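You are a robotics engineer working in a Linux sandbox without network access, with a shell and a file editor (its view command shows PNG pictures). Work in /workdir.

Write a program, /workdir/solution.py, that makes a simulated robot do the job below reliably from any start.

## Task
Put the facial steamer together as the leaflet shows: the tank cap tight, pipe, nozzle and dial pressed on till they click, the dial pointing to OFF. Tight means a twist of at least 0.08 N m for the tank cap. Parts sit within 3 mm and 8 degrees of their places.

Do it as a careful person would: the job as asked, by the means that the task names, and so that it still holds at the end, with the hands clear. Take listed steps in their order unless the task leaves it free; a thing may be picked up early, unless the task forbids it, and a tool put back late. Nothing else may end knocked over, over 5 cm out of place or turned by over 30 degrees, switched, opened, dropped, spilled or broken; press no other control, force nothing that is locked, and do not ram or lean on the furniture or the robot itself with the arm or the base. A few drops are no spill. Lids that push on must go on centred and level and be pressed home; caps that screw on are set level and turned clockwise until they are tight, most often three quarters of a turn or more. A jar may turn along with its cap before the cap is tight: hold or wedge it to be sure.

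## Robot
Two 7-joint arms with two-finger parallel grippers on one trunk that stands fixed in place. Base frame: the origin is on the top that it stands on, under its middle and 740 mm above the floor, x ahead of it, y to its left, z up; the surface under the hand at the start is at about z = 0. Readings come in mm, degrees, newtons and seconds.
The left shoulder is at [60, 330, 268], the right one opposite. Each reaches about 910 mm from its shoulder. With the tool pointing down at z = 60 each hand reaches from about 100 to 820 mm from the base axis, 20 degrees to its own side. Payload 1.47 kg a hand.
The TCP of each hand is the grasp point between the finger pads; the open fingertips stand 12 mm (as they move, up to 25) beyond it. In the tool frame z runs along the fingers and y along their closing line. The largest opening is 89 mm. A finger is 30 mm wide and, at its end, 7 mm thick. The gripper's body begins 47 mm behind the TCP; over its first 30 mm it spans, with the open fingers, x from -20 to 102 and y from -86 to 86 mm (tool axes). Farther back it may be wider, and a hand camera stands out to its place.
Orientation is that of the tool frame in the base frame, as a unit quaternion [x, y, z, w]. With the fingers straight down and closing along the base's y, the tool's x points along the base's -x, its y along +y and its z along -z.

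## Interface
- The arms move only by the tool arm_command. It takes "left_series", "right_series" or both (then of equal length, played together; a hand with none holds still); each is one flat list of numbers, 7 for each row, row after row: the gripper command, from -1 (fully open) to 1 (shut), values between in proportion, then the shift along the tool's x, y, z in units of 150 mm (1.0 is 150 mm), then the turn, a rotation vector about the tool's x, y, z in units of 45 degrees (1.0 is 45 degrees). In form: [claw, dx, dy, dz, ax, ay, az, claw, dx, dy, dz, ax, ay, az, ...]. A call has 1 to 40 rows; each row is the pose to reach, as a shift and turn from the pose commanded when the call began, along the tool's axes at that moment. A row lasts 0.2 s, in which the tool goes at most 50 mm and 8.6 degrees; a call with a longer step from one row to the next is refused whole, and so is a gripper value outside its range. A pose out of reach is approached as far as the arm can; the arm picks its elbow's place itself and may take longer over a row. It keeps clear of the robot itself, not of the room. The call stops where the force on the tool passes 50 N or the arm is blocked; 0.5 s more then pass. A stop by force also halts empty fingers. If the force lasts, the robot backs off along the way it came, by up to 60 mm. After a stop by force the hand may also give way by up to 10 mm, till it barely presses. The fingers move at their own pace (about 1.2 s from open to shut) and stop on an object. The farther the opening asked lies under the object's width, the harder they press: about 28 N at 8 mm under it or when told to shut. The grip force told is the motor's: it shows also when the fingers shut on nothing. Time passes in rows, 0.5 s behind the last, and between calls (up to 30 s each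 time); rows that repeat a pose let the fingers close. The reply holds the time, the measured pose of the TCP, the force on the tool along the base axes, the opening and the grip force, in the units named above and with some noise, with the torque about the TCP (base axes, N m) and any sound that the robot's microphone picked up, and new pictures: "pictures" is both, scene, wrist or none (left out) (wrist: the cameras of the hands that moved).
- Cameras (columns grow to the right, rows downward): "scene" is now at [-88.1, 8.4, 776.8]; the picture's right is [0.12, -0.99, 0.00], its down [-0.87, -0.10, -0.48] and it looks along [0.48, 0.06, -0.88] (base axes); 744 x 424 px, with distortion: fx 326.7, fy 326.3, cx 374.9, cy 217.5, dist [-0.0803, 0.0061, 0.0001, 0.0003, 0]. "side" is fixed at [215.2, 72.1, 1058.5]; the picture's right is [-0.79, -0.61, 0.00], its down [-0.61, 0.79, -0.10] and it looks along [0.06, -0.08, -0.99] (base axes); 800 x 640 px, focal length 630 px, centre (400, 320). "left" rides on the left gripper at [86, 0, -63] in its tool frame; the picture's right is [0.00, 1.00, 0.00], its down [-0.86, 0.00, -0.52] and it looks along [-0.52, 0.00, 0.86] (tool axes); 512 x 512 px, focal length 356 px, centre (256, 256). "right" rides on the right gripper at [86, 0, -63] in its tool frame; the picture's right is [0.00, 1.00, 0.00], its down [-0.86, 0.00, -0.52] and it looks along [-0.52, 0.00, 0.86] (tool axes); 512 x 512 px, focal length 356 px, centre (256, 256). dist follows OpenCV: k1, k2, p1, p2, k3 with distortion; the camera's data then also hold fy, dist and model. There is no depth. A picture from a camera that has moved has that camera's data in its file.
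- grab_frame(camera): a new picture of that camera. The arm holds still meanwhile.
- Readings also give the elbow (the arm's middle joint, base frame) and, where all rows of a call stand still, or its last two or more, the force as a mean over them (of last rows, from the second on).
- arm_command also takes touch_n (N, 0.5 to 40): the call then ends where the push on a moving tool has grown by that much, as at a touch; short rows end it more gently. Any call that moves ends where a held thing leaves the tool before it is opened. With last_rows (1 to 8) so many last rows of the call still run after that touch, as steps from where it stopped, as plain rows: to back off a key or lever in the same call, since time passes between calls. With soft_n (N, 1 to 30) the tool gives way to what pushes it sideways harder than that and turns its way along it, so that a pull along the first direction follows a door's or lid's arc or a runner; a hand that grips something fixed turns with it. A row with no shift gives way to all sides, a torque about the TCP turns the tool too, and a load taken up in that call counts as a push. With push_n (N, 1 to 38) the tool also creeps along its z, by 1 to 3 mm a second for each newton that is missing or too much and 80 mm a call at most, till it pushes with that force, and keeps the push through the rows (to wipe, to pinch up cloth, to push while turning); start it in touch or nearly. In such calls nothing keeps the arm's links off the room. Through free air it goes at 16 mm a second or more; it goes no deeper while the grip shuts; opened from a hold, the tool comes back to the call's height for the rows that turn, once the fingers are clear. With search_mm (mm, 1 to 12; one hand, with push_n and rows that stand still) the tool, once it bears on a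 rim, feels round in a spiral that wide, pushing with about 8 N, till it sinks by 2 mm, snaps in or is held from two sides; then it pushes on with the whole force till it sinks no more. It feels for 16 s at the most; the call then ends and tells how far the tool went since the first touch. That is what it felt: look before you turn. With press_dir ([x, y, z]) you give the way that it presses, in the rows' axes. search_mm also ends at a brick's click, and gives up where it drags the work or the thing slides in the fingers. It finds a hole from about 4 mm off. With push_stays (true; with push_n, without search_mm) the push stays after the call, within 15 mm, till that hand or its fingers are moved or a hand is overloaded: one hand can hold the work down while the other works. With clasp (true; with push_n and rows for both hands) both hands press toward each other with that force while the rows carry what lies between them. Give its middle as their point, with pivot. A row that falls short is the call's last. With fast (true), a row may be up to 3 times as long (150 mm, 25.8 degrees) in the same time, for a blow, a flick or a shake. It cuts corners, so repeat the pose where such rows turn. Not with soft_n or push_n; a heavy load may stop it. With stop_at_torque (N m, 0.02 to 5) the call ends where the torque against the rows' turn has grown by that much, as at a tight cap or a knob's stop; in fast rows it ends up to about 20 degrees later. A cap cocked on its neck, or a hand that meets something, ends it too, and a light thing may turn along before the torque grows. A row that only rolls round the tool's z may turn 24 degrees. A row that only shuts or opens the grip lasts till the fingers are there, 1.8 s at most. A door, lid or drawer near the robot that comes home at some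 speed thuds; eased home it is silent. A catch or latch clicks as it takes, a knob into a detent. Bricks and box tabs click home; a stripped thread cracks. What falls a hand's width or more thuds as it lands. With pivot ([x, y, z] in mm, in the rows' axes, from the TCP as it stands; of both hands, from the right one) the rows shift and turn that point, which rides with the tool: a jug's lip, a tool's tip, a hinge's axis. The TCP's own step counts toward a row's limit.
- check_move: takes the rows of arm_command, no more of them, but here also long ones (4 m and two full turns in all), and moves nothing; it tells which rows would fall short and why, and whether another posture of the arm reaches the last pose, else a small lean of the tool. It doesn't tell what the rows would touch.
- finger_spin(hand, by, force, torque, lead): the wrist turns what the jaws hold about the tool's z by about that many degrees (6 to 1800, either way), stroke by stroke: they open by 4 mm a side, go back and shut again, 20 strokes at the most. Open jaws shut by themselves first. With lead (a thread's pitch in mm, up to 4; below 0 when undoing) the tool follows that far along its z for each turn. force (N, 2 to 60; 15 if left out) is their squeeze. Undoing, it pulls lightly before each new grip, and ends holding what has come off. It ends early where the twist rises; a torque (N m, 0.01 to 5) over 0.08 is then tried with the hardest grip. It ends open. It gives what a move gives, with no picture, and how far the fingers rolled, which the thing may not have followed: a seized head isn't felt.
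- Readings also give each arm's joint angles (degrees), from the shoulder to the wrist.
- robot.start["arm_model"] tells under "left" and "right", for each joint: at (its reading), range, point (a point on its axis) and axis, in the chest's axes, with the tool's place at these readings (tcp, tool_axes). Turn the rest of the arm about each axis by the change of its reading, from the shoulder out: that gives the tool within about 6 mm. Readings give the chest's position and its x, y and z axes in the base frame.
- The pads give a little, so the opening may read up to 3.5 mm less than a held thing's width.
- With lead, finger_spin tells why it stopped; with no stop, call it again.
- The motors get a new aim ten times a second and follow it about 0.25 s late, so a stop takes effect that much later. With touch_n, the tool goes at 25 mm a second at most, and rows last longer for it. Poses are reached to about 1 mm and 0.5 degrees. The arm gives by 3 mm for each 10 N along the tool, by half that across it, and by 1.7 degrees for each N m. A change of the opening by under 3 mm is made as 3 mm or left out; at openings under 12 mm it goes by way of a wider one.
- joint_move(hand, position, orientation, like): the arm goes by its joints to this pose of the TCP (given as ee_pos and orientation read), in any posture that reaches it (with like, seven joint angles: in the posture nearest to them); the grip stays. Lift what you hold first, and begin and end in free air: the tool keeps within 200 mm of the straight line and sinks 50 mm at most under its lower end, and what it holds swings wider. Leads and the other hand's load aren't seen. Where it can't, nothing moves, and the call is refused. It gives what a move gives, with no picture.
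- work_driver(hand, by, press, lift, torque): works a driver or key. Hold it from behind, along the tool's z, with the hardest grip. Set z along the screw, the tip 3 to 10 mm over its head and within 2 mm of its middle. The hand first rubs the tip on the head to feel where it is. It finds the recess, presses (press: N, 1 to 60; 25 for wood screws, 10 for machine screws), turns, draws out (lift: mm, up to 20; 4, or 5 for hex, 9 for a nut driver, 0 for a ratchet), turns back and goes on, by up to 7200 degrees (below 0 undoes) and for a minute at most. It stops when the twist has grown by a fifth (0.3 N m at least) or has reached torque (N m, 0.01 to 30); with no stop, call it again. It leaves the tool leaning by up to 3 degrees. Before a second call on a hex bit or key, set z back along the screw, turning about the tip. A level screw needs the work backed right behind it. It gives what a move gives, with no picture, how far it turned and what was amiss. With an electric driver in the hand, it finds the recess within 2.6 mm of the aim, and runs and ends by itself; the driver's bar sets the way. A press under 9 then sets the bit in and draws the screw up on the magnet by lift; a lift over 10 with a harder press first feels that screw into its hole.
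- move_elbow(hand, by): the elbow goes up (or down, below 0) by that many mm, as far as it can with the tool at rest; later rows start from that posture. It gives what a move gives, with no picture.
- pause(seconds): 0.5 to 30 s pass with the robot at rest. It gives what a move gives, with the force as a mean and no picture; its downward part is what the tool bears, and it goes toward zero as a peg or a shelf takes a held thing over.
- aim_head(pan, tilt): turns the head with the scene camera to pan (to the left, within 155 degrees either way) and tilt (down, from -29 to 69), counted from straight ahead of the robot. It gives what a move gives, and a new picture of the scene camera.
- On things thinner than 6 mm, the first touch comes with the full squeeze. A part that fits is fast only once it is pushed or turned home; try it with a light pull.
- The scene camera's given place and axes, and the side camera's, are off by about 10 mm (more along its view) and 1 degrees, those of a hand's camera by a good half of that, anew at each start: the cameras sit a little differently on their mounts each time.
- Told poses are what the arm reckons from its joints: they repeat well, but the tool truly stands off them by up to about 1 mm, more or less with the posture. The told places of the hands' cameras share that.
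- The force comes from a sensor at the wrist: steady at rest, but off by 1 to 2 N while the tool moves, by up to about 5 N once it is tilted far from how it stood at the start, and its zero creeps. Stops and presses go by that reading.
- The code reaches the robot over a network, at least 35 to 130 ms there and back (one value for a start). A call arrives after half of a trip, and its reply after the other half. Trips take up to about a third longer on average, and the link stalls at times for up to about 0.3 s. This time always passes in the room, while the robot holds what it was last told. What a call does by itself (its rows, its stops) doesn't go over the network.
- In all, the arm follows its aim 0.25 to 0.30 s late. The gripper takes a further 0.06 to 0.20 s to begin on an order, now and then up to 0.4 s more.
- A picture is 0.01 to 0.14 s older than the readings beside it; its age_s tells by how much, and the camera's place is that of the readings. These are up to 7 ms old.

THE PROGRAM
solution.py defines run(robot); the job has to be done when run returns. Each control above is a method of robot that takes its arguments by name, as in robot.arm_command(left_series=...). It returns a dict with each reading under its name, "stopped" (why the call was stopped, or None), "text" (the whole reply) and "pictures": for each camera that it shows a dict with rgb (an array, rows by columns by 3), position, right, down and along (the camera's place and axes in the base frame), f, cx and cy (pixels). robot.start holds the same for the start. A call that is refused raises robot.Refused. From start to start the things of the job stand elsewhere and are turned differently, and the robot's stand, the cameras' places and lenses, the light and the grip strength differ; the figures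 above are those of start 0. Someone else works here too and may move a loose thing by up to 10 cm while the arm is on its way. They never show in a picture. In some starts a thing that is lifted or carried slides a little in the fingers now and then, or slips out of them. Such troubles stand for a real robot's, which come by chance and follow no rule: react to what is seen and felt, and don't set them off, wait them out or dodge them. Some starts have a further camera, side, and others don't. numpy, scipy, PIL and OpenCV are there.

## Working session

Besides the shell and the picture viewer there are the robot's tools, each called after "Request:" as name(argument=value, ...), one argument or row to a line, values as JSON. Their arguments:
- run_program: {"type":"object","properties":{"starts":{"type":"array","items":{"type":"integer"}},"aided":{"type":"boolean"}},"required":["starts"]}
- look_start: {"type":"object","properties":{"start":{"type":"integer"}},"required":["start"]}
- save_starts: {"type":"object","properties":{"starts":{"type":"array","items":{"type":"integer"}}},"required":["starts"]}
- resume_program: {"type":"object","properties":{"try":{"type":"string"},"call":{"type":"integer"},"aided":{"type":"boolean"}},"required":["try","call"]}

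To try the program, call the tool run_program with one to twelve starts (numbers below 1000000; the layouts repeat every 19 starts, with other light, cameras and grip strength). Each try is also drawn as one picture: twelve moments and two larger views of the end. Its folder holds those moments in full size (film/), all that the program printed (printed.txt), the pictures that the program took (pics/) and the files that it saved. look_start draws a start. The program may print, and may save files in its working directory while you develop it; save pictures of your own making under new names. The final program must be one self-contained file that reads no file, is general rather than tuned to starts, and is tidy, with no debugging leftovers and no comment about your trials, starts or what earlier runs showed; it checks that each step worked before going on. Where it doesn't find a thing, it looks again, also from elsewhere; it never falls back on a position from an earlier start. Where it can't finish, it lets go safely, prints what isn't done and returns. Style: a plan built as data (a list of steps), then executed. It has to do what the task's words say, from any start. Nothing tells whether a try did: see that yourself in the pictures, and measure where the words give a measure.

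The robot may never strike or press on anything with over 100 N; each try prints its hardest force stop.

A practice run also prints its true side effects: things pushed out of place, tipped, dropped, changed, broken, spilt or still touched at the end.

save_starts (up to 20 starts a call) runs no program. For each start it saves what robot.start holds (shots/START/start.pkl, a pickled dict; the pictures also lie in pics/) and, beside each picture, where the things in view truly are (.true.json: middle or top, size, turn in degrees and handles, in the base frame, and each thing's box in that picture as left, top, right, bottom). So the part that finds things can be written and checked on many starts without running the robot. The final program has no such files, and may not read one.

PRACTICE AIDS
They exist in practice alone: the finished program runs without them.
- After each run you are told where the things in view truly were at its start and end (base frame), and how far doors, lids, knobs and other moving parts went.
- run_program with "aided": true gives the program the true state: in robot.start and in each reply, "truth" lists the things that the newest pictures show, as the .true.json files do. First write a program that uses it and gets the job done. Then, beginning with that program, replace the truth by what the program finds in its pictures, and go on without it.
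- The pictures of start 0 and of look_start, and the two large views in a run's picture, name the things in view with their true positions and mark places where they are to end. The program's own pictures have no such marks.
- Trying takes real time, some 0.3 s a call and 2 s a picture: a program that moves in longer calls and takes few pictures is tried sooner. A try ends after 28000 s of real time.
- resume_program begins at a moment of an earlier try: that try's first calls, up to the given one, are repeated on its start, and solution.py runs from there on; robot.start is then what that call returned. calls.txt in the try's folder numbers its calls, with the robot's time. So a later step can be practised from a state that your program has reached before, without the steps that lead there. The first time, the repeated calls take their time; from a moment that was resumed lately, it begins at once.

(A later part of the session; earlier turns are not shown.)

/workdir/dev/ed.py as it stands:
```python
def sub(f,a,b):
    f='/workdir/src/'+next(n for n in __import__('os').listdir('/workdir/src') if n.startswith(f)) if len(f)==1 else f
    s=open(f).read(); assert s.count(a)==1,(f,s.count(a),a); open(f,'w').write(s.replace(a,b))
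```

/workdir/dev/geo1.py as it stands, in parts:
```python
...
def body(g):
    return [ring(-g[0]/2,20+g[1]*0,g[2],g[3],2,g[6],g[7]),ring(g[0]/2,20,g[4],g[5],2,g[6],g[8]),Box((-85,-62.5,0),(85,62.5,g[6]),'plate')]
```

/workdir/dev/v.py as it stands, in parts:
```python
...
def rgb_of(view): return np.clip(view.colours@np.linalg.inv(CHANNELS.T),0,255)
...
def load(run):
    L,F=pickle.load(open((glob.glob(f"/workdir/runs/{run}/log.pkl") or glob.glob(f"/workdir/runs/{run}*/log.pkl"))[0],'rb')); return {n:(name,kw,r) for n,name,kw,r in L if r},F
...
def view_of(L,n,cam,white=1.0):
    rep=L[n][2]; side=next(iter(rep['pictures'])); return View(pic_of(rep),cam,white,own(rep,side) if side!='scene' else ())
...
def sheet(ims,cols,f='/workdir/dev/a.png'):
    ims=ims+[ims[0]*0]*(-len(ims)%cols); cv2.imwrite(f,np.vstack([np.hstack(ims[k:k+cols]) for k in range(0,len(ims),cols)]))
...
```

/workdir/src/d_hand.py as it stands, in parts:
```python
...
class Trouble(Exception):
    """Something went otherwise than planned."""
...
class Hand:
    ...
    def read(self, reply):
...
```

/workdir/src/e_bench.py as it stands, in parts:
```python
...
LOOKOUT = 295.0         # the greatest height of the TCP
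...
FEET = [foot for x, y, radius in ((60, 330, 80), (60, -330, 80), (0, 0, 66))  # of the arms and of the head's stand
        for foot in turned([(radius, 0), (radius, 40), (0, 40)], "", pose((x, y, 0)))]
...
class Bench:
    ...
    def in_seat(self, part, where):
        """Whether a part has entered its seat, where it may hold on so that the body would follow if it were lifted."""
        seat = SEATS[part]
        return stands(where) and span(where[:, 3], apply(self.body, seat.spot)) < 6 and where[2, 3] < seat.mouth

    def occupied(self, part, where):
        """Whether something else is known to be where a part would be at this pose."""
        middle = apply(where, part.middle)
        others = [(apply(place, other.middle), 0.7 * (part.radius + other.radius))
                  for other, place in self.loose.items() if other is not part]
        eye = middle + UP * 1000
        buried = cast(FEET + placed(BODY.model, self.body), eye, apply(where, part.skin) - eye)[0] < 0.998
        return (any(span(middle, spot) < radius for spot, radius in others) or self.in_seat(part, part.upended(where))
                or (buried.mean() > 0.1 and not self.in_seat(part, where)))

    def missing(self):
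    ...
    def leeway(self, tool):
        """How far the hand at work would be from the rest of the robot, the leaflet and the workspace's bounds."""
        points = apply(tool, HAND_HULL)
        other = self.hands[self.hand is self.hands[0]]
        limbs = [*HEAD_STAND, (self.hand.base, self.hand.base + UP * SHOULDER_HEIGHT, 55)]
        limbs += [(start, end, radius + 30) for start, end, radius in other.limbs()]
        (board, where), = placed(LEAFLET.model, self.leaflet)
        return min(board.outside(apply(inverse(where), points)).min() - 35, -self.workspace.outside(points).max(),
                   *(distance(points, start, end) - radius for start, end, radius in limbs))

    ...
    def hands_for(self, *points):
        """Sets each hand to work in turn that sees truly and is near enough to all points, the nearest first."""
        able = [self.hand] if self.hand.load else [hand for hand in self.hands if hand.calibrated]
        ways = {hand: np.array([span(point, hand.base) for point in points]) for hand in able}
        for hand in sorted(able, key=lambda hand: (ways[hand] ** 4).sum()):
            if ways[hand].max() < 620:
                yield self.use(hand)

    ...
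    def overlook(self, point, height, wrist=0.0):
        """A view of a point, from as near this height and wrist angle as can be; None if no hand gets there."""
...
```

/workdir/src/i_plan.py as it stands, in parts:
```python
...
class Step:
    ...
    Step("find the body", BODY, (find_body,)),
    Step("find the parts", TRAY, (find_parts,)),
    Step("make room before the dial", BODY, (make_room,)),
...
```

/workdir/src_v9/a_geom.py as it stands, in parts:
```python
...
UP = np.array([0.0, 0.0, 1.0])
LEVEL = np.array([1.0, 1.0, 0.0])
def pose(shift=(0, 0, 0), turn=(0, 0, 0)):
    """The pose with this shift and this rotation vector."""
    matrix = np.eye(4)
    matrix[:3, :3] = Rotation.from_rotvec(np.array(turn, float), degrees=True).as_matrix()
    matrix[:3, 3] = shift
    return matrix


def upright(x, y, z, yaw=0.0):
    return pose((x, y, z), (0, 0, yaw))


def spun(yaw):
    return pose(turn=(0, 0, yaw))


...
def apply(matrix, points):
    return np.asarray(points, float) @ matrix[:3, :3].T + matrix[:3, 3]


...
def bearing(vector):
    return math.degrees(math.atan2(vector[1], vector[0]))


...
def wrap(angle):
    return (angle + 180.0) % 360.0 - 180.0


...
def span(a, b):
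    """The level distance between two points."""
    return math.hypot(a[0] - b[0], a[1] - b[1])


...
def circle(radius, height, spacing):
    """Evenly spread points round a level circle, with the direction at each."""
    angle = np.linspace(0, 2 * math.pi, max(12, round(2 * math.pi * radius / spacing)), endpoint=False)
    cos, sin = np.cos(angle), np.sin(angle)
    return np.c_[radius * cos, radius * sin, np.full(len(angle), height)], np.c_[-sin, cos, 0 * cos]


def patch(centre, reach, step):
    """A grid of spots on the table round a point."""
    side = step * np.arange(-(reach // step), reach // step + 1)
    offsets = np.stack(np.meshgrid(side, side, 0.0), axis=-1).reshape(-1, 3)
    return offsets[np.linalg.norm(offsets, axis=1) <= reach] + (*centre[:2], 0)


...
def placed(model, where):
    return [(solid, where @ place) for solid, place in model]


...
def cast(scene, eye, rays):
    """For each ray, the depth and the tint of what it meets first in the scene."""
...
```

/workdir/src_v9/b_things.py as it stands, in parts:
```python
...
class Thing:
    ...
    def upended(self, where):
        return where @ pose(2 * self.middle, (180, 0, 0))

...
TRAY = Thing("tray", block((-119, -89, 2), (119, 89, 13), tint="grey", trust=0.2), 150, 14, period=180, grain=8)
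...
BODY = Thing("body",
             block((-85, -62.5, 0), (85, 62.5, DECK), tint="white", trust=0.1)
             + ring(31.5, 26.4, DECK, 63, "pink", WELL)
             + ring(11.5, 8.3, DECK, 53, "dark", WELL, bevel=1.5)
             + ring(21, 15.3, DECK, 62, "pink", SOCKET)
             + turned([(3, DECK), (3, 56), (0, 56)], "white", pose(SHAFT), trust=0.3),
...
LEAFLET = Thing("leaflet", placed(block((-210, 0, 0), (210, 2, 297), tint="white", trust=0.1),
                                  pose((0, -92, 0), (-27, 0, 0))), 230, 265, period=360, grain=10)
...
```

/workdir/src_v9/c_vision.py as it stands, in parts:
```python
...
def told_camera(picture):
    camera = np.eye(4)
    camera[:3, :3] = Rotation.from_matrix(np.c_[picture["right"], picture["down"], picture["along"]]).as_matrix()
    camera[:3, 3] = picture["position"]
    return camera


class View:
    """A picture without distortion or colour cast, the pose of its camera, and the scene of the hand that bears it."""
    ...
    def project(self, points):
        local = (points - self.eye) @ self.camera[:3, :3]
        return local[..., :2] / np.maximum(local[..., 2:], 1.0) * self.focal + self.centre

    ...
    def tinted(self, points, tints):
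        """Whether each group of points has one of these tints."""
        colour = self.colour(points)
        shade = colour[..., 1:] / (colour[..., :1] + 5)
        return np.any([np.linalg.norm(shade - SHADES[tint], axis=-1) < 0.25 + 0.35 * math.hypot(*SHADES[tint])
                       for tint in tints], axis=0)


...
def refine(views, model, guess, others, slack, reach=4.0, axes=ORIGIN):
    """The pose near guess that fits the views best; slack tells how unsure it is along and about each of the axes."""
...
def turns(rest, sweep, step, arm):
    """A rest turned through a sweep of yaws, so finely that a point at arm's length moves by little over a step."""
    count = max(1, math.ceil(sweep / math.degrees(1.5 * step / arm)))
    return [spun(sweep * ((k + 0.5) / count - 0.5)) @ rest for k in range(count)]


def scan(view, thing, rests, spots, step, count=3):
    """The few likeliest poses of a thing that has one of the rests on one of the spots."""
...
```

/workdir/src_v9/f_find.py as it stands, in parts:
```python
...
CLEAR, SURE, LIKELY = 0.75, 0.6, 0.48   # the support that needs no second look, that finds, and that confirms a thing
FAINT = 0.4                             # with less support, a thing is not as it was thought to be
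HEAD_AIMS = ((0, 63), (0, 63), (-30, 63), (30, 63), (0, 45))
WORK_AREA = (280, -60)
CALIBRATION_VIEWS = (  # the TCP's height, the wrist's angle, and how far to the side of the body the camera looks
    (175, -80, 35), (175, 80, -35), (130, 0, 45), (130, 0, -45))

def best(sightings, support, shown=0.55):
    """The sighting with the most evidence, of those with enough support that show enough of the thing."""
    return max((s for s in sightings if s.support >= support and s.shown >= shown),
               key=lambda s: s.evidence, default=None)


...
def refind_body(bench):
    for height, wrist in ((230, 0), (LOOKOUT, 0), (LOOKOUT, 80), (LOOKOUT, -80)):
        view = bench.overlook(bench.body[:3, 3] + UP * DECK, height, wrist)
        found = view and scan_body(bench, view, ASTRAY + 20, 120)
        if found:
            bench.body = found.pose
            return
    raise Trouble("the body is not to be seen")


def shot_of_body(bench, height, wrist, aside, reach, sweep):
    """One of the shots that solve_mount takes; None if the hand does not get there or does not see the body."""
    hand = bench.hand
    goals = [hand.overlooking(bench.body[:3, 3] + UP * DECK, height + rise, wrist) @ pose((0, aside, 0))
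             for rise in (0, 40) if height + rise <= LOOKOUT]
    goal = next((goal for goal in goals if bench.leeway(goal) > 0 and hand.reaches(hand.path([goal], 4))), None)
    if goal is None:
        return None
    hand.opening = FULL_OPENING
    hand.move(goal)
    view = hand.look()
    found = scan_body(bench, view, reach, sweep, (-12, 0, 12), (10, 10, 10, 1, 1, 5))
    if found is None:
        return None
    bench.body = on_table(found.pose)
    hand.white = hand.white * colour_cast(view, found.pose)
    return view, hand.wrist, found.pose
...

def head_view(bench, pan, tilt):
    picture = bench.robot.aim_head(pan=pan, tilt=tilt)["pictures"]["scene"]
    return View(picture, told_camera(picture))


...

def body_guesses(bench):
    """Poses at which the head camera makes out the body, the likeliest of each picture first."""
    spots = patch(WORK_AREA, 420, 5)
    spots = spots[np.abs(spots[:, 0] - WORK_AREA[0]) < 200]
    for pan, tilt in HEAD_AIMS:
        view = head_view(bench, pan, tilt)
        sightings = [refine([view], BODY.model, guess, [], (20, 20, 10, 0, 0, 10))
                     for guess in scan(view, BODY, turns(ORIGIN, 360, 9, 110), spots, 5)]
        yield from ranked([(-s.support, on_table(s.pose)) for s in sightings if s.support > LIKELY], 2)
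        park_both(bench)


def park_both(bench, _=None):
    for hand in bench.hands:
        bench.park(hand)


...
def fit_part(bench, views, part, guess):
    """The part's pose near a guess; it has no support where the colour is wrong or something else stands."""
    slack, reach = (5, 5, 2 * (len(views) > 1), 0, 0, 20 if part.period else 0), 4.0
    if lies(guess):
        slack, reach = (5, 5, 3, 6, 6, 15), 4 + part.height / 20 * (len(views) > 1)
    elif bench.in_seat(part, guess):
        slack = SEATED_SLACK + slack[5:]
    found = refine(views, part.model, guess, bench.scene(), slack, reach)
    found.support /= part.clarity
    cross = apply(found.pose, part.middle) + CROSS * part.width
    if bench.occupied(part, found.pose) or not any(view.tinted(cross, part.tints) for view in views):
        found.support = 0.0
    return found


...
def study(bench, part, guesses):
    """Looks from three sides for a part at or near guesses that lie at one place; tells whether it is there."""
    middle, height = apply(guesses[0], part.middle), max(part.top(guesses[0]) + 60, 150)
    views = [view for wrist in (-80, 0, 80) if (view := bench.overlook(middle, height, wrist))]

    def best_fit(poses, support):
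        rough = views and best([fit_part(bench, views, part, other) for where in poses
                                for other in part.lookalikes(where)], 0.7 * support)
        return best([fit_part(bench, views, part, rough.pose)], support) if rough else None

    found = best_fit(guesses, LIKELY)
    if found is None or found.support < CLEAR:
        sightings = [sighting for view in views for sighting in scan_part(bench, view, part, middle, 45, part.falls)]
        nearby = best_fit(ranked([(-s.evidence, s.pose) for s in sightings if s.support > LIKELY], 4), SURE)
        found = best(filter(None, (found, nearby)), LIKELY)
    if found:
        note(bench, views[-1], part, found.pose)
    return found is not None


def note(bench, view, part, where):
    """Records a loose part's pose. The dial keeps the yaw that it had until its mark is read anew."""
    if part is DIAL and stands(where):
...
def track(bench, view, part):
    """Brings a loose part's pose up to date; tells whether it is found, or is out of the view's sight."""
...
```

```bash
cd /workdir && cat src/c_vision.py
```

```text
# ----------------------------------------------------------------------------
# Seeing: a thing's edges are projected into a picture and compared with it
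# ----------------------------------------------------------------------------

CHANNELS = np.array([(0.33, 0.33, 0.33), (1.5, -2.1, 0.6), (0.3, 0.9, -1.2)], np.float32)  # light, red, yellow
HUES = {"yellow": (0, 0, 1), "green": (0, -1, 0), "blue": (0, -0.5, -0.85), "pink": (0, 1, 0),
        "dark": (-1, 0, 0), "grey": (0, 0, -1)}     # how the channels differ from those of what is round it
SHADES = {"yellow": (0.09, 0.94), "green": (-0.86, 0.29), "blue": (-0.22, -0.52), "pink": (0.47, 0.08),
          "dark": (0, 0), "white": (0, 0)}          # red and yellow as shares of the light
CLEAR_EDGE = 0.035  # the change per pixel, as a share of the brightness
NOISE_FLOOR = 100   # the least brightness that counts, in units of the picture's noise
SHADE = 0.9         # of the picture's usual brightness; below it, a dark thing may be lighter than what is round it
DIRECTIONS = 16
SCAN_POINTS = 70


def told_camera(picture):
    camera = np.eye(4)
    camera[:3, :3] = Rotation.from_matrix(np.c_[picture["right"], picture["down"], picture["along"]]).as_matrix()
    camera[:3, 3] = picture["position"]
    return camera


class View:
    """A picture without distortion or colour cast, the pose of its camera, and the scene of the hand that bears it."""

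    def __init__(self, picture, camera, white=1.0, own=()):
        self.camera, self.eye, self.own = camera, camera[:3, 3], list(own)
        self.focal = np.array([picture["f"], picture.get("fy", picture["f"])])
        self.centre = np.array([picture["cx"], picture["cy"]]) - 0.5
        rgb = (np.asarray(picture["rgb"]) / white).astype(np.float32)
        if "dist" in picture:
            lens = np.eye(3)
            lens[:2] = np.c_[np.diag(self.focal), self.centre]
            rgb = cv2.undistort(rgb, lens, np.asarray(picture["dist"], float))
        self.colours = cv2.GaussianBlur(rgb @ CHANNELS.T, (0, 0), 0.6)
        self.size = np.array(rgb.shape[1::-1])
        red = self.colours[..., 1]
        self.shade = SHADE * float(np.median(self.colours[..., 0]))
        self.noise = float(np.median(np.abs(red - cv2.GaussianBlur(red, (0, 0), 1.5))))

    def depth(self, points):
        return (points - self.eye) @ self.camera[:3, 2]

    def scale(self, point):
        """The size of a pixel at this point."""
        return max(float(self.depth(point)), 60.0) / self.focal[0]

    def project(self, points):
        local = (points - self.eye) @ self.camera[:3, :3]
        return local[..., :2] / np.maximum(local[..., 2:], 1.0) * self.focal + self.centre

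    def rays(self, pixels):
        return np.c_[(pixels - self.centre) / self.focal, np.ones(len(pixels))] @ self.camera[:3, :3].T

    def shows(self, pixels, margin=4):
        return ((pixels >= margin) & (pixels < self.size - margin)).all(axis=-1)

    def sample(self, pixels):
        at = [pixels[..., 1], pixels[..., 0]]
        return np.stack([map_coordinates(self.colours[..., k], at, order=1, mode="nearest") for k in range(3)], -1)

    def colour(self, points):
        """The usual colour in each group of points."""
        return np.median(self.sample(self.project(points)), axis=-2)

    def tinted(self, points, tints):
        """Whether each group of points has one of these tints."""
        colour = self.colour(points)
        shade = colour[..., 1:] / (colour[..., :1] + 5)
        return np.any([np.linalg.norm(shade - SHADES[tint], axis=-1) < 0.25 + 0.35 * math.hypot(*SHADES[tint])
                       for tint in tints], axis=0)


@dataclass
class Outline:
    """The edges of a thing that a view should show."""
    points: np.ndarray      # in the thing's frame
    normals: np.ndarray     # in the picture, away from the side that has the hue
    hues: np.ndarray        # the colour that falls off along the normal; zero where it is not known
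    rim: np.ndarray         # whether the edge parts two solids, or one from the background
    trust: np.ndarray
    shown: float            # the share of its edges that are neither hidden nor outside the picture


def outline(view, model, where, others=(), spacing=4.0):
    """The outline of a model at a pose, behind the other things of a scene, with a point every few pixels."""
    scene, step = placed(model, where), spacing * view.scale(where[:3, 3])
    others = [item for item in others if all(item[0] is not solid for solid, _ in model)]
    pieces = []
    for solid, frame in scene:
        along, direction = solid.lines(apply(inverse(frame), view.eye), step)
        pieces.append((apply(frame, along), apply(frame, along + 0.1 * direction),
                       np.full(len(along), solid.trust), np.full(len(along), solid.smooth)))
    points, ahead, trust, smooth = map(np.concatenate, zip(*pieces))
    pixels, depth = view.project(points), view.depth(points)
    normals = (view.project(ahead) - pixels)[:, ::-1] * (1, -1)
    normals /= np.linalg.norm(normals, axis=1, keepdims=True) + 1e-9
    depths, tints = (found.reshape(3, -1) for found in
                     cast(scene, view.eye, view.rays(np.vstack([pixels, pixels - normals, pixels + normals]))))
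    rim, hues, flip = tints[1] != tints[2], np.zeros((len(points), 3)), np.zeros(len(points), bool)
    facing = (depths[0] > depth - 1.0) & (rim | ~smooth)
    keep = facing & view.shows(pixels) & (cast(others, view.eye, view.rays(pixels))[0] > depth - 1.0)
    for tint, hue in reversed(HUES.items()):
        tinted = rim & (tints[1:] == tint).any(axis=0)
        hues[tinted], flip[tinted] = hue, tints[2, tinted] == tint
    normals[flip] *= -1
    return Outline(apply(inverse(where), points[keep]), normals[keep], hues[keep], rim[keep], trust[keep],
                   keep.sum() / max(facing.sum(), 1))


def edge_strength(fall, hues):
    """How strongly a fall of colour across an edge speaks for it."""
    plain = np.linalg.norm(fall, axis=-1)
    return np.where(hues.any(axis=-1), np.maximum(0.15 * plain + (fall * hues).sum(axis=-1), 0), plain)


def find_edges(view, shape, where, reach):
    """For each point of an outline, how far along its normal the picture has an edge, and how clear it is."""
    pixels = view.project(apply(where, shape.points))
    steps = np.arange(-reach - 1.5, reach + 1.6, 0.5)
    across = pixels[:, None] + steps[:, None] * shape.normals[:, None]
    along = shape.normals[:, None, ::-1] * (1, -1)
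    profile = sum(view.sample(across + shift * along) for shift in (-1.2, 0, 1.2)) / 3
    light = np.maximum(profile[..., :1].mean(axis=1, keepdims=True) + 20, NOISE_FLOOR * view.noise)
    fall = (profile[:, :-4] - profile[:, 4:]) / (2 * light)
    beyond = profile[:, -3:].mean(axis=1, keepdims=True)
    fall[..., 1:] -= fall[..., :1] * beyond[..., 1:] / (beyond[..., :1] + 5)  # a shadow changes no hue
    hues = shape.hues[:, None].copy()
    hues[..., 0] *= profile[..., 0].max(axis=1, keepdims=True) > view.shade
    strength = edge_strength(fall, hues)
    before, middle, after = strength[:, :-2], strength[:, 1:-1], strength[:, 2:]
    peaks = np.where((middle >= before) & (middle > after), middle, 0)
    pick = np.arange(len(pixels)), (peaks * np.exp(-(steps[3:-3] / reach) ** 2)).argmax(axis=1)
    bend = np.minimum(before[pick] - 2 * middle[pick] + after[pick], -1e-9)
    offsets = steps[3:-3][pick[1]] + np.clip(0.25 * (before[pick] - after[pick]) / bend, -0.25, 0.25)
    return offsets, np.tanh(peaks[pick] / CLEAR_EDGE) ** 2


class Match:
    """The edges that one view shows of a thing, as lines on which the points of its outline should lie."""

    def __init__(self, view, model, where, others=(), reach=3.0):
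        self.view, self.shape = view, outline(view, model, where, [*others, *view.own])
        offsets, clearness = find_edges(view, self.shape, where, reach)
        self.lines = self.across(where) + offsets
        self.counts = self.shape.trust * np.where(self.shape.rim, 1.0, 0.5)
        self.weights = clearness * self.counts
        self.hits = clearness * (np.abs(offsets) < 0.7 + 0.3 / self.shape.trust / view.scale(where[:3, 3]))

    def across(self, where):
        return (self.view.project(apply(where, self.shape.points)) * self.shape.normals).sum(axis=1)

    def misfit(self, where, scatter):
        """Residuals in units of their scatter, with the far ones played down."""
        error = (self.across(where) - self.lines) / scatter
        return np.sqrt(self.weights * np.log1p(error ** 2)) * np.sign(error)

    def clearness(self):
        """The share of the outline that has a clear edge anywhere within reach."""
        return float(self.weights.sum() / (self.counts.sum() + 1e-6))

    def support(self):
        """The share of the outline, and of its rim above all, that has a clear edge close by."""
        counts = self.shape.trust * np.where(self.shape.rim, 1.0, 0.15)
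        return float(counts @ self.hits / (counts.sum() + 1e-6))

    def evidence(self):
        """Grows with each edge that is found and falls with each that is not; tells look-alikes apart."""
        return float(self.shape.trust @ (self.hits - 0.4))


@dataclass
class Sighting:
    pose: np.ndarray
    support: float
    shown: float
    evidence: float


def nudged(where, change):
    """The pose after a shift and a turn about its origin, both along the base axes."""
    return pose(where[:3, 3] + change[:3], change[3:]) @ pose(-where[:3, 3]) @ where


def refine(views, model, guess, others, slack, reach=4.0, axes=ORIGIN):
    """The pose near guess that fits the views best; slack tells how unsure it is along and about each of the axes."""
    slack = np.array(slack, float)
    spread = (np.kron(np.eye(2), axes[:3, :3]) * slack)[:, slack > 0]
    change, where = np.zeros(spread.shape[1]), guess

    def residuals(trial, matches, scatter):
        moved = nudged(guess, spread @ trial)
        return np.concatenate([match.misfit(moved, scatter) for match in matches] + [trial])

    for pixels in (reach, reach, (reach + 2) / 2, 2.0):
        matches = [Match(view, model, where, others, pixels) for view in views]
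        change = least_squares(residuals, change, args=(matches, pixels / 4), max_nfev=8).x
        where = nudged(guess, spread @ change)
    matches = [Match(view, model, where, others) for view in views]
    shown = np.array([match.shape.shown for match in matches])
    support = shown @ [match.support() for match in matches] / (shown.sum() + 1e-6)
    return Sighting(where, float(support), float(shown.max()), sum(match.evidence() for match in matches))


class EdgeMaps:
    """A shrunken picture's answer to edges of each direction and hue that lie within a pixel of each place."""

    def __init__(self, view, shrink):
        self.view, self.shrink = view, shrink
        small = cv2.resize(view.colours, None, fx=1 / shrink, fy=1 / shrink, interpolation=cv2.INTER_AREA)
        light = np.maximum(small[..., :1], 0) + 20
        relative = np.dstack([np.log(light), small[..., 1:] / light])
        self.slopes = [cv2.Sobel(relative, cv2.CV_32F, *order, scale=1 / 8) for order in ((1, 0), (0, 1))]
        self.telling = np.ones_like(small)
        self.telling[..., 0] = cv2.dilate(small[..., 0], np.ones((3, 3))) > view.shade
        self.maps = {}

    def answer(self, hue, direction):
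        if (hue, direction) not in self.maps:
            cos, sin, _ = heading(direction * 360 / DIRECTIONS).astype(np.float32)
            (x, y), colour = self.slopes, self.telling * np.array(hue, np.float32)
            along = sin * x - cos * y
            strength = (edge_strength(-cos * x - sin * y, colour)
                        - (edge_strength(along, colour) + edge_strength(-along, colour)) / 2)
            answer = cv2.dilate(np.tanh(np.maximum(strength, 0) / (2 * CLEAR_EDGE)), np.ones((3, 3)))
            self.maps[hue, direction] = np.pad(answer, 1)
        return self.maps[hue, direction]

    def score(self, shape, rest, spots):
        """The mean answer to a sample of the outline's points, with the thing on each of the spots."""
        counts = np.cumsum(np.sqrt(shape.trust) * np.where(shape.rim, 1.0, 0.3))
        sample = np.searchsorted(counts, (np.arange(SCAN_POINTS) + 0.5) / SCAN_POINTS * counts[-1])
        limit = np.array(self.slopes[0].shape[1::-1]) + 1
        pixels = self.view.project(apply(rest, shape.points[sample])[:, None] + spots)
        cells = np.clip((pixels + 0.5) / self.shrink + 1, 0, limit).astype(int)
        total = sum(self.answer(tuple(hue), round(bearing(normal) * DIRECTIONS / 360) % DIRECTIONS)[at[:, 1], at[:, 0]]
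                    for at, normal, hue in zip(cells, shape.normals[sample], shape.hues[sample]))
        return total / SCAN_POINTS * shape.shown


def turns(rest, sweep, step, arm):
    """A rest turned through a sweep of yaws, so finely that a point at arm's length moves by little over a step."""
    count = max(1, math.ceil(sweep / math.degrees(1.5 * step / arm)))
    return [spun(sweep * ((k + 0.5) / count - 0.5)) @ rest for k in range(count)]


def scan(view, thing, rests, spots, step, count=3):
    """The few likeliest poses of a thing that has one of the rests on one of the spots."""
    spots = spots[view.shows(view.project(spots)) & (view.depth(spots) > 60)]
    if not len(spots):
        return []
    scale = view.scale(np.median(spots, axis=0))
    maps = EdgeMaps(view, max(1.0, step / scale / 2))
    spacing = max(3.0, (thing.radius + thing.height / 3) / scale / 6)
    tiles = np.unique(spots[:, :2] // (0.3 * scale * view.focal[0]), axis=0, return_inverse=True)[1].ravel()
    scores = np.zeros((len(rests), len(spots)))
    for tile, (row, rest) in product(range(tiles.max() + 1), enumerate(rests)):
        members = tiles == tile
        shape = outline(view, thing.model, shifted(rest, spots[members].mean(axis=0)), spacing=spacing)
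        if shape.shown > 0.4:
            scores[row, members] = maps.score(shape, rest, spots[members])
    found = []
    while len(found) < count and scores.max() > 0.25:
        row, column = np.unravel_index(scores.argmax(), scores.shape)
        found.append(shifted(rests[row], spots[column]))
        similar = [alike(rests[row], rest, math.inf, 40) for rest in rests]
        scores[np.ix_(similar, np.linalg.norm(spots - spots[column], axis=1) < 4 * step)] = 0
    return found


def solve_mount(shots, mount):
    """Where a camera sits on its wrist, from views of the body at rest.

    Each shot holds a view, the wrist's pose and the body's pose as that view alone gave it.
    Returns the mount, the body's pose and the least support that any view gives them.
    """
    spread = np.array([8, 8, 8, 0.8, 0.8, 0.8, 50, 50, 20])
    views, wrists, poses = zip(*shots)
    last = poses[-1]

    def unpack(change):
        x, y, yaw = (change * spread)[6:]
        return (mount @ pose(*(change * spread)[:6].reshape(2, 3)),
                upright(last[0, 3] + x, last[1, 3] + y, 0, bearing(last[:, 0]) + yaw))

    def seen_as(change):
        seat, body = unpack(change)
        return [view.camera @ inverse(wrist @ seat) @ body for view, wrist in zip(views, wrists)]

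    def residuals(change, matches, scatter):
        return np.concatenate([m.misfit(where, scatter) for m, where in zip(matches, seen_as(change))] + [change])

    change = np.zeros(len(spread))
    for pixels, scatter in ((3, 8.0), (4, 1.0), (2, 0.5), (2, 0.4)):
        matches = [Match(view, BODY.model, where, reach=pixels) for view, where in zip(views, poses)]
        change = least_squares(residuals, change, args=(matches, scatter), max_nfev=15).x
        poses = seen_as(change)
    return (*unpack(change), min(Match(view, BODY.model, where).support() for view, where in zip(views, poses)))


def read_mark(view, dial):
    """The dial's pose, turned so that the dark line on its top lies along its -x; None if the line is not plain."""
    top = dial @ pose(UP * DIAL.height)
    rim = apply(top, circle(DIAL.radius - 2, 0, 4)[0])
    rays = rim - view.eye
    steep = -rays[:, 2] > 0.5 * np.linalg.norm(rays, axis=1)
    if not (steep & view.shows(view.project(rim)) & (cast(view.own, view.eye, rays)[0] > 0.99)).all():
        return None

    def levels(frame, points):
        return np.log(np.maximum(view.sample(view.project(apply(frame, points))) @ (1.0, 0.4, 0.0), 0) + 10)

    angles, radii, offsets = np.arange(0, 360, 2.0), np.arange(2.5, 9.6, 0.5), np.arange(-3, 3.1, 0.25)
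    round_top = levels(top, [[-heading(angle) * radius for radius in radii[3:]] for angle in angles]).mean(axis=1)
    dip = np.minimum(np.roll(round_top, 14), np.roll(round_top, -14)) - round_top
    if dip.max() < 0.12:
        return None
    yaw = angles[dip.argmax()]
    strip = levels(top @ spun(yaw), [[(-radius, -offset, 0) for offset in offsets] for radius in radii])
    dark = np.linspace(strip[:, 0], strip[:, -1], len(offsets)).T - strip
    weights = np.maximum(dark - dark.max(axis=1, keepdims=True) / 3, 1e-6)
    slope = np.polyfit(radii, weights @ offsets / weights.sum(axis=1), 1)[0]
    return dial @ spun(yaw + math.degrees(math.atan(slope)))
```

```bash
cd /workdir && cat dev/v.py dev/f.py; grep -h "fit leaflet" runs/041_start60/printed.txt runs/059_start214/printed.txt | cut -c1-160
```

```text
import sys, pickle, time, json, glob
for f in sorted(glob.glob('/workdir/src/[a-%s]_*.py'%globals().get('UPTO','z'))): exec(open(f).read())
np.set_printoptions(precision=1, suppress=True, linewidth=200)
NAMES={'steamer leaflet':LEAFLET,'steamer body':BODY,'charcoal filter':FILTER,'water tank':TANK,'tank cap':CAP,'steam pipe':PIPE,'aroma basket':BASKET,'aroma wick':WICK,'swivel nozzle':NOZZLE,'dial knob':DIAL,'left steamer tray':TRAY,'right steamer tray':TRAY}
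BY={t.name:t for t in NAMES.values()}
def true_pose(t):
    p=upright(t['centre'][0],t['centre'][1],t['foot_top_z'][0],t['yaw'])
    if 'nozzle' in t['name']: p=p@pose((0,9,0))
    return p
def rgb_of(view): return np.clip(view.colours@np.linalg.inv(CHANNELS.T),0,255)
def tool_of(rep,side):
    T=np.eye(4); T[:3,:3]=Rotation.from_quat(rep[side+'_orientation']).as_matrix(); T[:3,3]=rep[side+'_ee_pos']; return T
def own(rep,side): return placed(fingers(rep[side+'_width']),tool_of(rep,side))
def load(run):
    L,F=pickle.load(open((glob.glob(f"/workdir/runs/{run}/log.pkl") or glob.glob(f"/workdir/runs/{run}*/log.pkl"))[0],'rb')); return {n:(name,kw,r) for n,name,kw,r in L if r},F
def pic_of(rep):
    p=dict(next(iter(rep['pictures'].values()))); p['rgb']=cv2.imdecode(p['rgb'],1); return p
def view_of(L,n,cam,white=1.0):
    rep=L[n][2]; side=next(iter(rep['pictures'])); return View(pic_of(rep),cam,white,own(rep,side) if side!='scene' else ())
def crop(v,model,where,others=(),size=260,half=None,dots=True,gamma=.7):
    u=v.project(apply(where,skin_of(model,5))); c=(u.min(0)+u.max(0))/2; half=half or (u.max(0)-u.min(0)).max()*.62
    S=size/2/half; M=np.array([[-S,0,size/2+S*c[0]],[0,-S,size/2+S*c[1]]])
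    im=cv2.warpAffine(np.clip(255*(rgb_of(v)[:,:,::-1]/255)**gamma,0,255).astype(np.uint8),M,(size,size),flags=cv2.INTER_CUBIC)
    if dots:
        m=Match(v,model,where,others)
        for q,h,r in zip(v.project(apply(where,m.shape.points))@M[:,:2].T+M[:,2],m.hits,m.shape.rim):
            cv2.circle(im,tuple(int(x) for x in np.round(q)),1,((0,255,0) if r else (255,255,0)) if h>.5 else ((0,0,255) if r else (255,0,255)),-1)
    return im
def sheet(ims,cols,f='/workdir/dev/a.png'):
    ims=ims+[ims[0]*0]*(-len(ims)%cols); cv2.imwrite(f,np.vstack([np.hstack(ims[k:k+cols]) for k in range(0,len(ims),cols)]))
def label(im,t): cv2.putText(im,t,(3,12),0,.42,(0,0,0),3); cv2.putText(im,t,(3,12),0,.42,(0,255,255),1); return im
def dataset(): return pickle.load(open('/workdir/dev/set.pkl','rb'))
def view_d(d):
    p=dict(d['pic']); p['rgb']=cv2.imdecode(p['rgb'],1); return View(p,d['cam'],d['white'],placed(fingers(d['width']),d['tool']))
TN={t.name:k for k,t in NAMES.items()}
"""f.py RUN call[:part[:k]] ... : draws the fits made after these calls"""
import sys
UPTO='f'
exec(open('/workdir/dev/v.py').read())
L,F=load(sys.argv[1]); ims=[]
for a in sys.argv[2:]:
    n,*rest=a.split(':'); n=int(n)
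    fs=[f for f in F if f[0]==n and (not rest or f[1]==rest[0]) and f[1]]
    if len(rest)>1: fs=[fs[int(rest[1])]]
    for f in fs[-6:] if len(rest)<2 else fs:
        m=max(k for k in L if k<=n and L[k][2].get('pictures'))
        v=view_of(L,m,f[3][-1],f[11])
        ims.append(label(crop(v,BY[f[1]].model,f[7],size=320),'%d %s %s %.2f/%.2f'%(n,f[1],f[2][-2:][0],f[8],f[9])))
    m=max(k for k in L if k<=n and L[k][2].get('pictures'))
    ims.append(label(cv2.resize(np.clip(255*(pic_of(L[m][2])['rgb'][::-1,::-1,::-1]/255)**.7,0,255).astype(np.uint8),(320,320),interpolation=cv2.INTER_AREA),str(m)))
sheet(ims,4)
      fit leaflet find_body>find_leaflet 0.75/1.00 e5 at[612.4  -1.5   0. ] moved[5.4 2.1 0. ] err[72.4 31.5  0. ] 0.8
      fit leaflet find_body>find_leaflet 0.63/1.00 e4 at[570.9 -29.7   0. ] moved[-4.1 -2.   0. ] err[30.9  3.3  0. ] -1.1
      fit leaflet find_body>find_leaflet 0.71/1.00 e5 at[610.8 -41.7   0. ] moved[-4.2  9.9  0. ] err[70.8 -8.7  0. ] 3.2
      fit leaflet find_body>find_leaflet 0.64/1.00 e4 at[534.4 -17.5   0. ] moved[-10.4   5.2   0. ] err[ 2.4 -9.5  0. ] -2.3
      fit leaflet find_body>find_leaflet 0.72/1.00 e5 at[581.  -34.7   0. ] moved[-3.8 -4.   0. ] err[ 49.  -26.7   0. ] -0.2
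      fit leaflet find_body>find_leaflet 0.71/1.00 e5 at[578.2  -7.1   0. ] moved[  1.4 -16.4   0. ] err[46.2  0.9  0. ] -0.3
```

```bash
cd /workdir && cat > /tmp/t52.py <<'EOF'
UPTO='f'
exec(open('/workdir/dev/v.py').read())
ims=[]
for run in ('041_start60','059_start214','044_start66','045_start76'):
    L,F=load(run)
    f=[x for x in F if x[1]=='leaflet']; x=max(f,key=lambda x:x[8]); n=x[0]
    m=max(k for k in L if k<=n and L[k][2].get('pictures'))
    v=view_of(L,m,x[3][-1]); t=x[10]; true=upright(t['centre'][0],t['centre'][1],0,t['yaw'])
    im=np.ascontiguousarray(rgb_of(v)[:,:,::-1].astype(np.uint8))
    for w,c in ((x[7],(0,0,255)),(true,(0,200,0))):
        (board,ww),=placed(LEAFLET.model,w)
        q=v.project(apply(ww,[(-210,0,0),(210,0,0),(210,0,297),(-210,0,297)]))
        for p in q: cv2.circle(im,tuple(int(a) for a in p),2,c,-1)
    ims.append(cv2.resize(im[0:240,200:560],None,fx=1.7,fy=1.7,interpolation=cv2.INTER_CUBIC))
sheet(ims,2)
EOF
python /tmp/t52.py
```

```text
(no output)
```

View /workdir/dev/a.png

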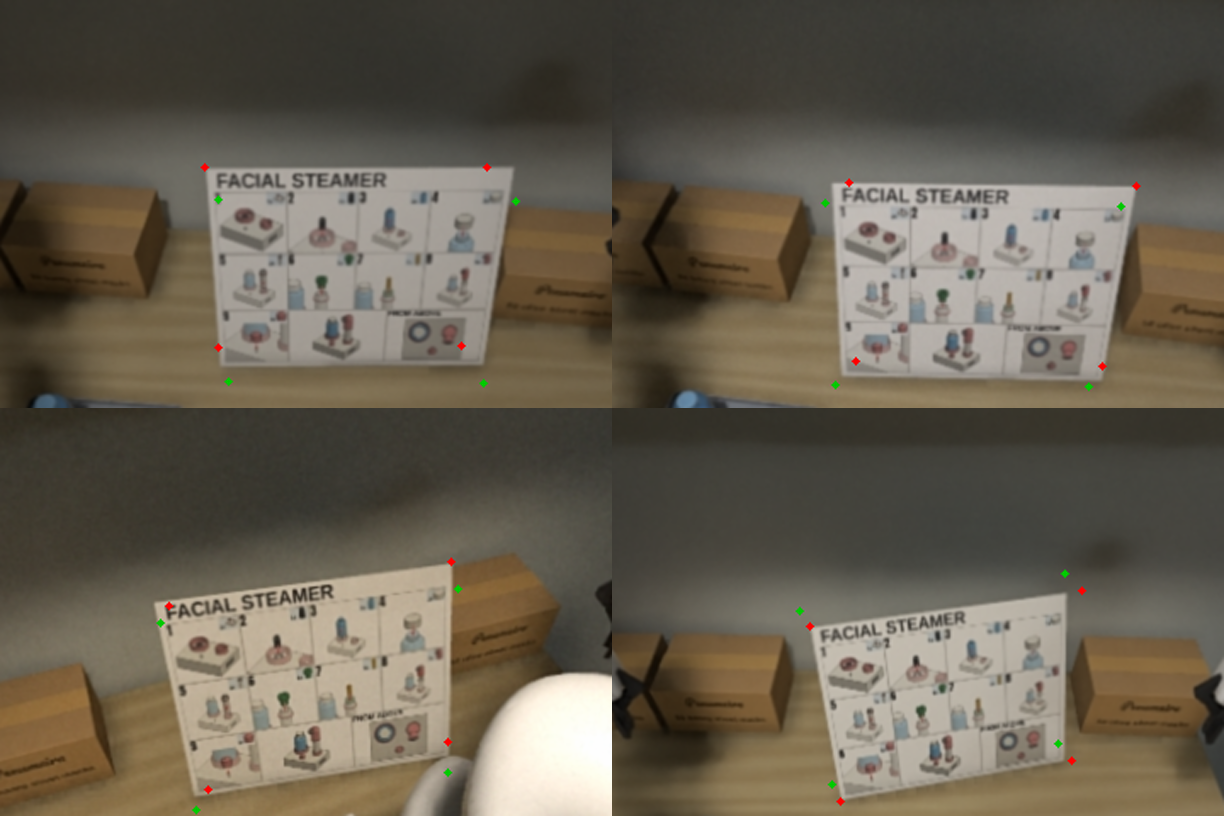

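```bash
cd /workdir && cat > /tmp/e2.py <<'EOF'
exec(open('dev/ed.py').read())
s=open('src/f_find.py').read()
a=s.index('def head_view('); b=s.index('def body_guesses(')
s=s[:a]+s[b:]
open('src/f_find.py','w').write(s)
sub('f','''        view = head_view(bench, pan, tilt)
''','''        picture = bench.robot.aim_head(pan=pan, tilt=tilt)["pictures"]["scene"]
        view = View(picture, told_camera(picture))
''')
sub('f','''        park_both(bench)
        bench.leaflet = find_leaflet(bench)
''','''        bench.leaflet = upright(*guess[:3, 3] + (BEHIND - 60, 0, 0), -90)
        park_both(bench)
''')
sub('f','''WORK_AREA = (280, -60)
''','''WORK_AREA = (280, -60)
BEHIND = 280.0                          # how far behind the body the leaflet is looked for
''')
sub('f','''    raise Trouble("the body is not to be seen")


# ----------------------------------------------------------------------------
# Finding the loose''','''    raise Trouble("the body is not to be seen")


def find_leaflet(bench, _):
    """Looks where the leaflet stands; if it is not to be seen, the hands go on keeping well clear of its likely place."""
    between, behind = (bench.body[:3, 3] * LEVEL + (share * BEHIND, 0, 0) for share in (0.4, 1))
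    spots, rests = patch(behind, 160, 6), turns(spun(-90), 70, 6, 250)
    for aside in (0, 30, -30):
        hand = next(bench.hands_for(between), bench.hand)
        view = bench.overlook(between, LOOKOUT, wrap(180 - bearing(between - hand.base)) + aside)
        found = view and best([refine([view], LEAFLET.model, guess, [], (20, 20, 0, 0, 0, 10), 6)
                               for guess in scan(view, LEAFLET, rests, spots, 6)], SURE, 0.3)
        if found:
            bench.leaflet = found.pose
            return


# ----------------------------------------------------------------------------
# Finding the loose''')
sub('i','''    Step("find the parts", TRAY, (find_parts,)),''','''    Step("find the leaflet and the parts", TRAY, (find_leaflet, find_parts)),''')
sub('e','''.min() - 35, -self''','''.min() - 15, -self''')

# neighbours
sub('e','''    def occupied(self, part, where):
        """Whether something else is known to be where a part would be at this pose."""
        middle = apply(where, part.middle)
        others = [(apply(place, other.middle), 0.7 * (part.radius + other.radius))
                  for other, place in self.loose.items() if other is not part]
        eye = middle + UP * 1000
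        buried = cast(FEET + placed(BODY.model, self.body), eye, apply(where, part.skin) - eye)[0] < 0.998
        return (any(span(middle, spot) < radius for spot, radius in others) or self.in_seat(part, part.upended(where))
                or (buried.mean() > 0.1 and not self.in_seat(part, where)))
''','''    def in_place_of(self, part, where):
        """The loose parts that were last seen where a part would be at this pose."""
        return [other for other, place in self.loose.items() if other is not part
                and span(apply(where, part.middle), apply(place, other.middle)) < 0.7 * (part.radius + other.radius)]

    def buried(self, part, where):
        """Whether a part would be inside the body or the robot at this pose, other than upright in its seat."""
        eye = apply(where, part.middle) + UP * 1000
        covered = cast(FEET + placed(BODY.model, self.body), eye, apply(where, part.skin) - eye)[0] < 0.998
        return self.in_seat(part, part.upended(where)) or (covered.mean() > 0.1 and not self.in_seat(part, where))
''')
sub('f','''    if bench.occupied(part, found.pose) or not any(view.tinted(cross, part.tints) for view in views):
''','''    mistaken = found.support < PLAIN and bench.in_place_of(part, found.pose)
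    if mistaken or bench.buried(part, found.pose) or not any(view.tinted(cross, part.tints) for view in views):
''')
sub('f','''FAINT = 0.4                             # with less support, a thing is not as it was thought to be
''','''FAINT = 0.4                             # with less support, a thing is not as it was thought to be
PLAIN = 0.85                            # with more, a part is believed to have pushed another one aside
''')
sub('f','''        note(bench, views[-1], part, found.pose)
    return found is not None
''','''        note(bench, views[-1], part, found.pose)
        for other in bench.in_place_of(part, found.pose):
            if not any(track(bench, view, other) for view in views):
                del bench.loose[other]
    return found is not None
''')
EOF
python /tmp/e2.py && grep -n "occupied\|head_view" src/*.py; cat src/h_mount.py
```

```text
# ----------------------------------------------------------------------------
# Setting a part on and pressing it home
# ----------------------------------------------------------------------------

HOVER = 14.0
FEEL_RADII = 0.58 * np.sqrt(np.arange(18))  # of the points of a spiral round the place where a seat was seen
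PRESSES = (6, 13, 20, 26, 32, 38)
AIM_TOLERANCE = 8.0


def see_seat(bench, view, part):
    """The pose of a part's seat, moved to where the parts that it goes on are seen."""
    seat = SEATS[part]
    if seat.onto:
        found = refine([view], bench.assembly(seat.onto), bench.body, bench.scene(), (1, 1, 0, 0, 0, 0), 3)
        if best([found], SURE, 0.3) and gap(found.pose, bench.body) < 3:
            return found.pose @ seat.pose()
    return bench.body @ seat.pose()


def checked_view(hand):
    """A view from a hand, in which its load still has its bearing."""
    view = hand.look()
    if not see_held(hand, view):
        raise Trouble(f"the {hand.load.part.name} has shifted in the fingers")
    return view


def bring(bench, part):
    """Carries the held part to a little over its seat, in line with it."""
    hand, seat = bench.hand, SEATS[part]
    hover = max(seat.mouth, bench.top(seat.onto)) - seat.foot + HOVER
    for _ in range(4):
        goal = seat_approach(bench, part).cheapest(seated(bench, part, inverse(hand.load.pose)))
        if goal is None:
            raise Trouble(f"the hand cannot set the {part.name} on its seat")
        spin = inverse(bench.body @ seat.pose()) @ goal @ hand.load.pose
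        bench.fly(goal)
        if see_body(bench, checked_view(hand)):
            hand.lower(raised(bench.body @ seat.pose() @ spin @ inverse(hand.load.pose), hover))
            view = checked_view(hand)
            if see_body(bench, view):
                hand.move(raised(see_seat(bench, view, part) @ spin @ inverse(hand.load.pose), hover - 5), within=1)
                return
    raise Trouble("the body does not stay where it is")


def straighten(bench, part):
    """Turns a part that is held in its seat until it is upright and points the right way."""
    hand, where = bench.hand, bench.hand.carried()
    turn = turn_of(spun(bearing((bench.body if SEATS[part].aimed else where)[:, 0])) @ inverse(where))
    shares = np.linspace(0, 1, 4 + int(np.linalg.norm(turn) / 6))[1:]
    hand.play([nudged(where, np.r_[0, 0, 0, share * turn]) @ inverse(hand.load.pose) for share in shares], touch_n=15)


def foot_height(hand):
    return hand.carried()[2, 3]


def insert(bench, part):
    """Lowers the held part into its seat; where it meets the rim, it is lifted and tried a little to the side."""
    hand, seat, start = bench.hand, SEATS[part], bench.hand.aim
    for k, radius in enumerate(FEEL_RADII):
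        if radius:
            hand.move(shifted(start, heading(137.5 * k) * radius + UP * (hand.tool[2, 3] + 3 - start[2, 3])))
        hand.feel(foot_height(hand) - seat.foot + 2, force=3)
        line = hand.tool
        hand.push(6, line)
        if foot_height(hand) < seat.mouth - 0.5:
            hand.push(seat.push, line)
        if foot_height(hand) < seat.mouth - 1.2:
            return
    raise Trouble(f"the {part.name} does not enter its seat")


def leave(bench, part):
    """Lets go of a part on its seat, and lifts the fingers over its top."""
    hand, seat = bench.hand, SEATS[part]
    bench.mounted[part] = seat.pose(max(foot_height(hand), seat.foot))
    hand.let_go()
    hand.move(raised(hand.tool, part.height - part.grip + 18))


def set_on(bench, part):
    """Takes a part and leaves it on its seat, unless it stands there already."""
    if part not in bench.mounted:
        take(bench, part)
        (straighten if bench.in_seat(part, bench.hand.carried()) else bring)(bench, part)
        insert(bench, part)
        if part is CAP:
            turn_stroke(bench)
        leave(bench, part)


def see_aim(bench, part):
    """The pose in which a mounted part is seen; None if no view shows it."""
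    for wrist in (bench.hand.wrist_angle(bench.hand.tool), 0, 90, -90):
        top = apply(bench.body @ bench.mounted[part], UP * part.height)
        view = bench.overlook(top, min(top[2] + 80, LOOKOUT), wrist)
        if view and see_body(bench, view):
            guesses = [bench.body @ bench.mounted[part] @ turn for turn in turns(ORIGIN, part.period, 3, 24)]
            slack = (*SEATED_SLACK, 15 if part.period else 0)
            found = best([refine([view], part.model, guess, bench.scene(), slack) for guess in guesses], SURE, 0.6)
            where = found and (read_mark(view, found.pose) if part is DIAL else found.pose)
            if where is not None:
                return where
    return None


def check_aim(bench, part):
    """Looks whether a mounted part stands straight and points the right way; if not, and not yet fast, it is loose."""
    fast = part in bench.home or bench.hand.clicked
    where = see_aim(bench, part)
    if where is None:
        if fast:
            return
        del bench.mounted[part]
        raise Trouble(f"the {part.name} is not to be seen on its seat")
    off = angle_between(where, bench.body)
    if off > (AIM_TOLERANCE if fast else 0.7 * AIM_TOLERANCE):
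        if not fast:
            del bench.mounted[part]
            bench.loose[part] = where
        raise Trouble(f"the {part.name} is {off:.0f} degrees off")


def strain(hand, tool):
    """The cost of pressing at this pose: a folded arm may be blocked, and one with a straight wrist may jolt."""
    return max(160 - hand.stretch(tool), 0) / 20 + max(33 - hand.kink(tool), 0) / 2


def press_home(bench, part):
    """Feels with the fingertips how high a mounted part stands, and presses it down until it is home."""
    hand, seat = bench.hand, SEATS[part]
    see_body(bench, hand.look())
    tools = [bench.body @ raised(bench.mounted[part], 2) @ pressing(part, yaw, lean)
             for yaw in range(0, 360, 15) for lean in LEANS]
    line = Approach(bench, hand_skin(part.hollow), hand.wrist_angle(hand.tool)).cheapest(
        [(angle_between(tool, hand.tool) / 40 + strain(hand, tool), tool) for tool in tools])
    if line is None:
        raise Trouble(f"the hand cannot press on the {part.name}")
    level = line[2, 3] - 2 - (bench.mounted[part][2, 3] - seat.foot)
    hand.opening = part.hollow
    if gap(line, hand.tool) > 25 or angle_between(line, hand.tool) > 12:
        bench.fly(line)
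    hand.set_opening(part.hollow)
    hand.lower(raised(line, 8), within=1)
    if not hand.feel(hand.aim[2, 3] - level + 4):
        del bench.mounted[part]
        raise Trouble(f"the {part.name} is not on its seat")
    for force in PRESSES:
        hand.push(force, line)
        proud = hand.tool[2, 3] - level
        if proud < 1.5 and (hand.clicked or not seat.clicks):
            bench.mounted[part] = seat.pose()
            bench.home.add(part)
            hand.move(raised(line, 16))
            return
    bench.mounted[part] = seat.pose(seat.foot + max(proud, 0))
    if part is not CAP and not hand.clicked:
        bench.loose[part] = bench.body @ bench.mounted.pop(part)
    raise Trouble(f"the {part.name} does not go home")


# ----------------------------------------------------------------------------
# The tank's cap
# ----------------------------------------------------------------------------

PITCH = 3.0
SCREW_PUSH = 8.0
WEDGE_MOMENT = 0.6  # N m; tips the tank against its well so that it cannot turn along
TIGHT = 0.16        # N m; twice what is asked, as the wrist's reading is noisy


def twist_clockwise(hand, angle, step=20.0):
    count = math.ceil(angle / step)
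    poses = [hand.aim @ spun(angle * (k + 1) / count) for k in range(count)]
    hand.play(poses + poses[-1:] * 2, push_n=SCREW_PUSH)


def turn_stroke(bench):
    """Turns the held cap as far as the wrist goes; tells whether it went down its thread all the way."""
    hand = bench.hand
    angle, before = max(hand.wrist_angle(hand.tool) + STROKE, 20), hand.tool[2, 3]
    while angle > 40 and not (bench.leeway(hand.aim @ spun(angle)) > 0
                              and hand.reaches([hand.aim @ spun(angle * k / 6) for k in range(1, 7)])):
        angle -= 20
    twist_clockwise(hand, angle)
    return before - hand.tool[2, 3] > 0.6 * PITCH * angle / 360


def regrip_cap(bench, wrist):
    """Takes the mounted cap anew, with the wrist turned back; returns the force and torque read before it pushes."""
    hand = bench.hand
    see_body(bench, hand.look())
    cap = bench.body @ bench.mounted[CAP]
    approach = Approach(bench, hand_skin(CAP.width + FINGER_ROOM), wrist, (CAP, TANK))
    goal = approach.cheapest([(0, cap @ gripping(CAP, yaw, 0)) for yaw in CAP.yaws])
    if goal is None:
        raise Trouble("the hand cannot take the cap")
    hand.opening = CAP.width + FINGER_ROOM
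    if gap(goal, hand.tool) > 25:
        bench.fly(goal)
    hand.lower(goal, within=1)
    hand.set_opening(CAP.width - SQUEEZE)
    if abs(hand.width - CAP.width) > 3:
        hand.let_go()
        del bench.mounted[CAP]
        raise Trouble("the cap is not on the tank")
    hand.load = Load(CAP, inverse(hand.tool) @ cap, hand.width, ORIGIN)
    zero = hand.force, hand.torque
    hand.push(SCREW_PUSH)
    return zero


def screw_down(bench, _):
    """Turns the cap, stroke by stroke, until it sinks no more."""
    for _ in range(6):
        regrip_cap(bench, STROKE)
        sank = turn_stroke(bench)
        leave(bench, CAP)
        if not sank:
            return


def tighten(bench, _):
    """Wedges the tank in its well by tipping it, and turns the cap until the twist is enough."""
    hand = bench.hand
    force, torque = regrip_cap(bench, 90)
    foot = apply(bench.body, SEATS[TANK].pose()[:3, 3])
    axis = heading(bearing(bench.body[:3, 3] - foot) + 90)

    def wedged(angle):
        return pose(foot, axis * angle) @ pose(-foot) @ hand.aim

    def moment():
        return -(hand.torque - torque + np.cross(hand.tool[:3, 3] - foot, hand.force - force) / 1000) @ axis

    tip = 0
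    while tip < 10 and moment() < WEDGE_MOMENT:
        hand.play([wedged(1)] * 4, push_n=SCREW_PUSH)
        tip += 1
    twist = turned = 0
    while twist < TIGHT and turned < 170:
        angle = 9 if twist < 0.09 else 4
        twist_clockwise(hand, angle, 5)
        twist, turned = -(hand.torque - torque) @ hand.tool[:3, 2], turned + angle
    hand.play([wedged(-tip * (k + 1) / 4) for k in range(4)])
    leave(bench, CAP)
    if twist < TIGHT:
        raise Trouble("the cap is not yet tight")
```

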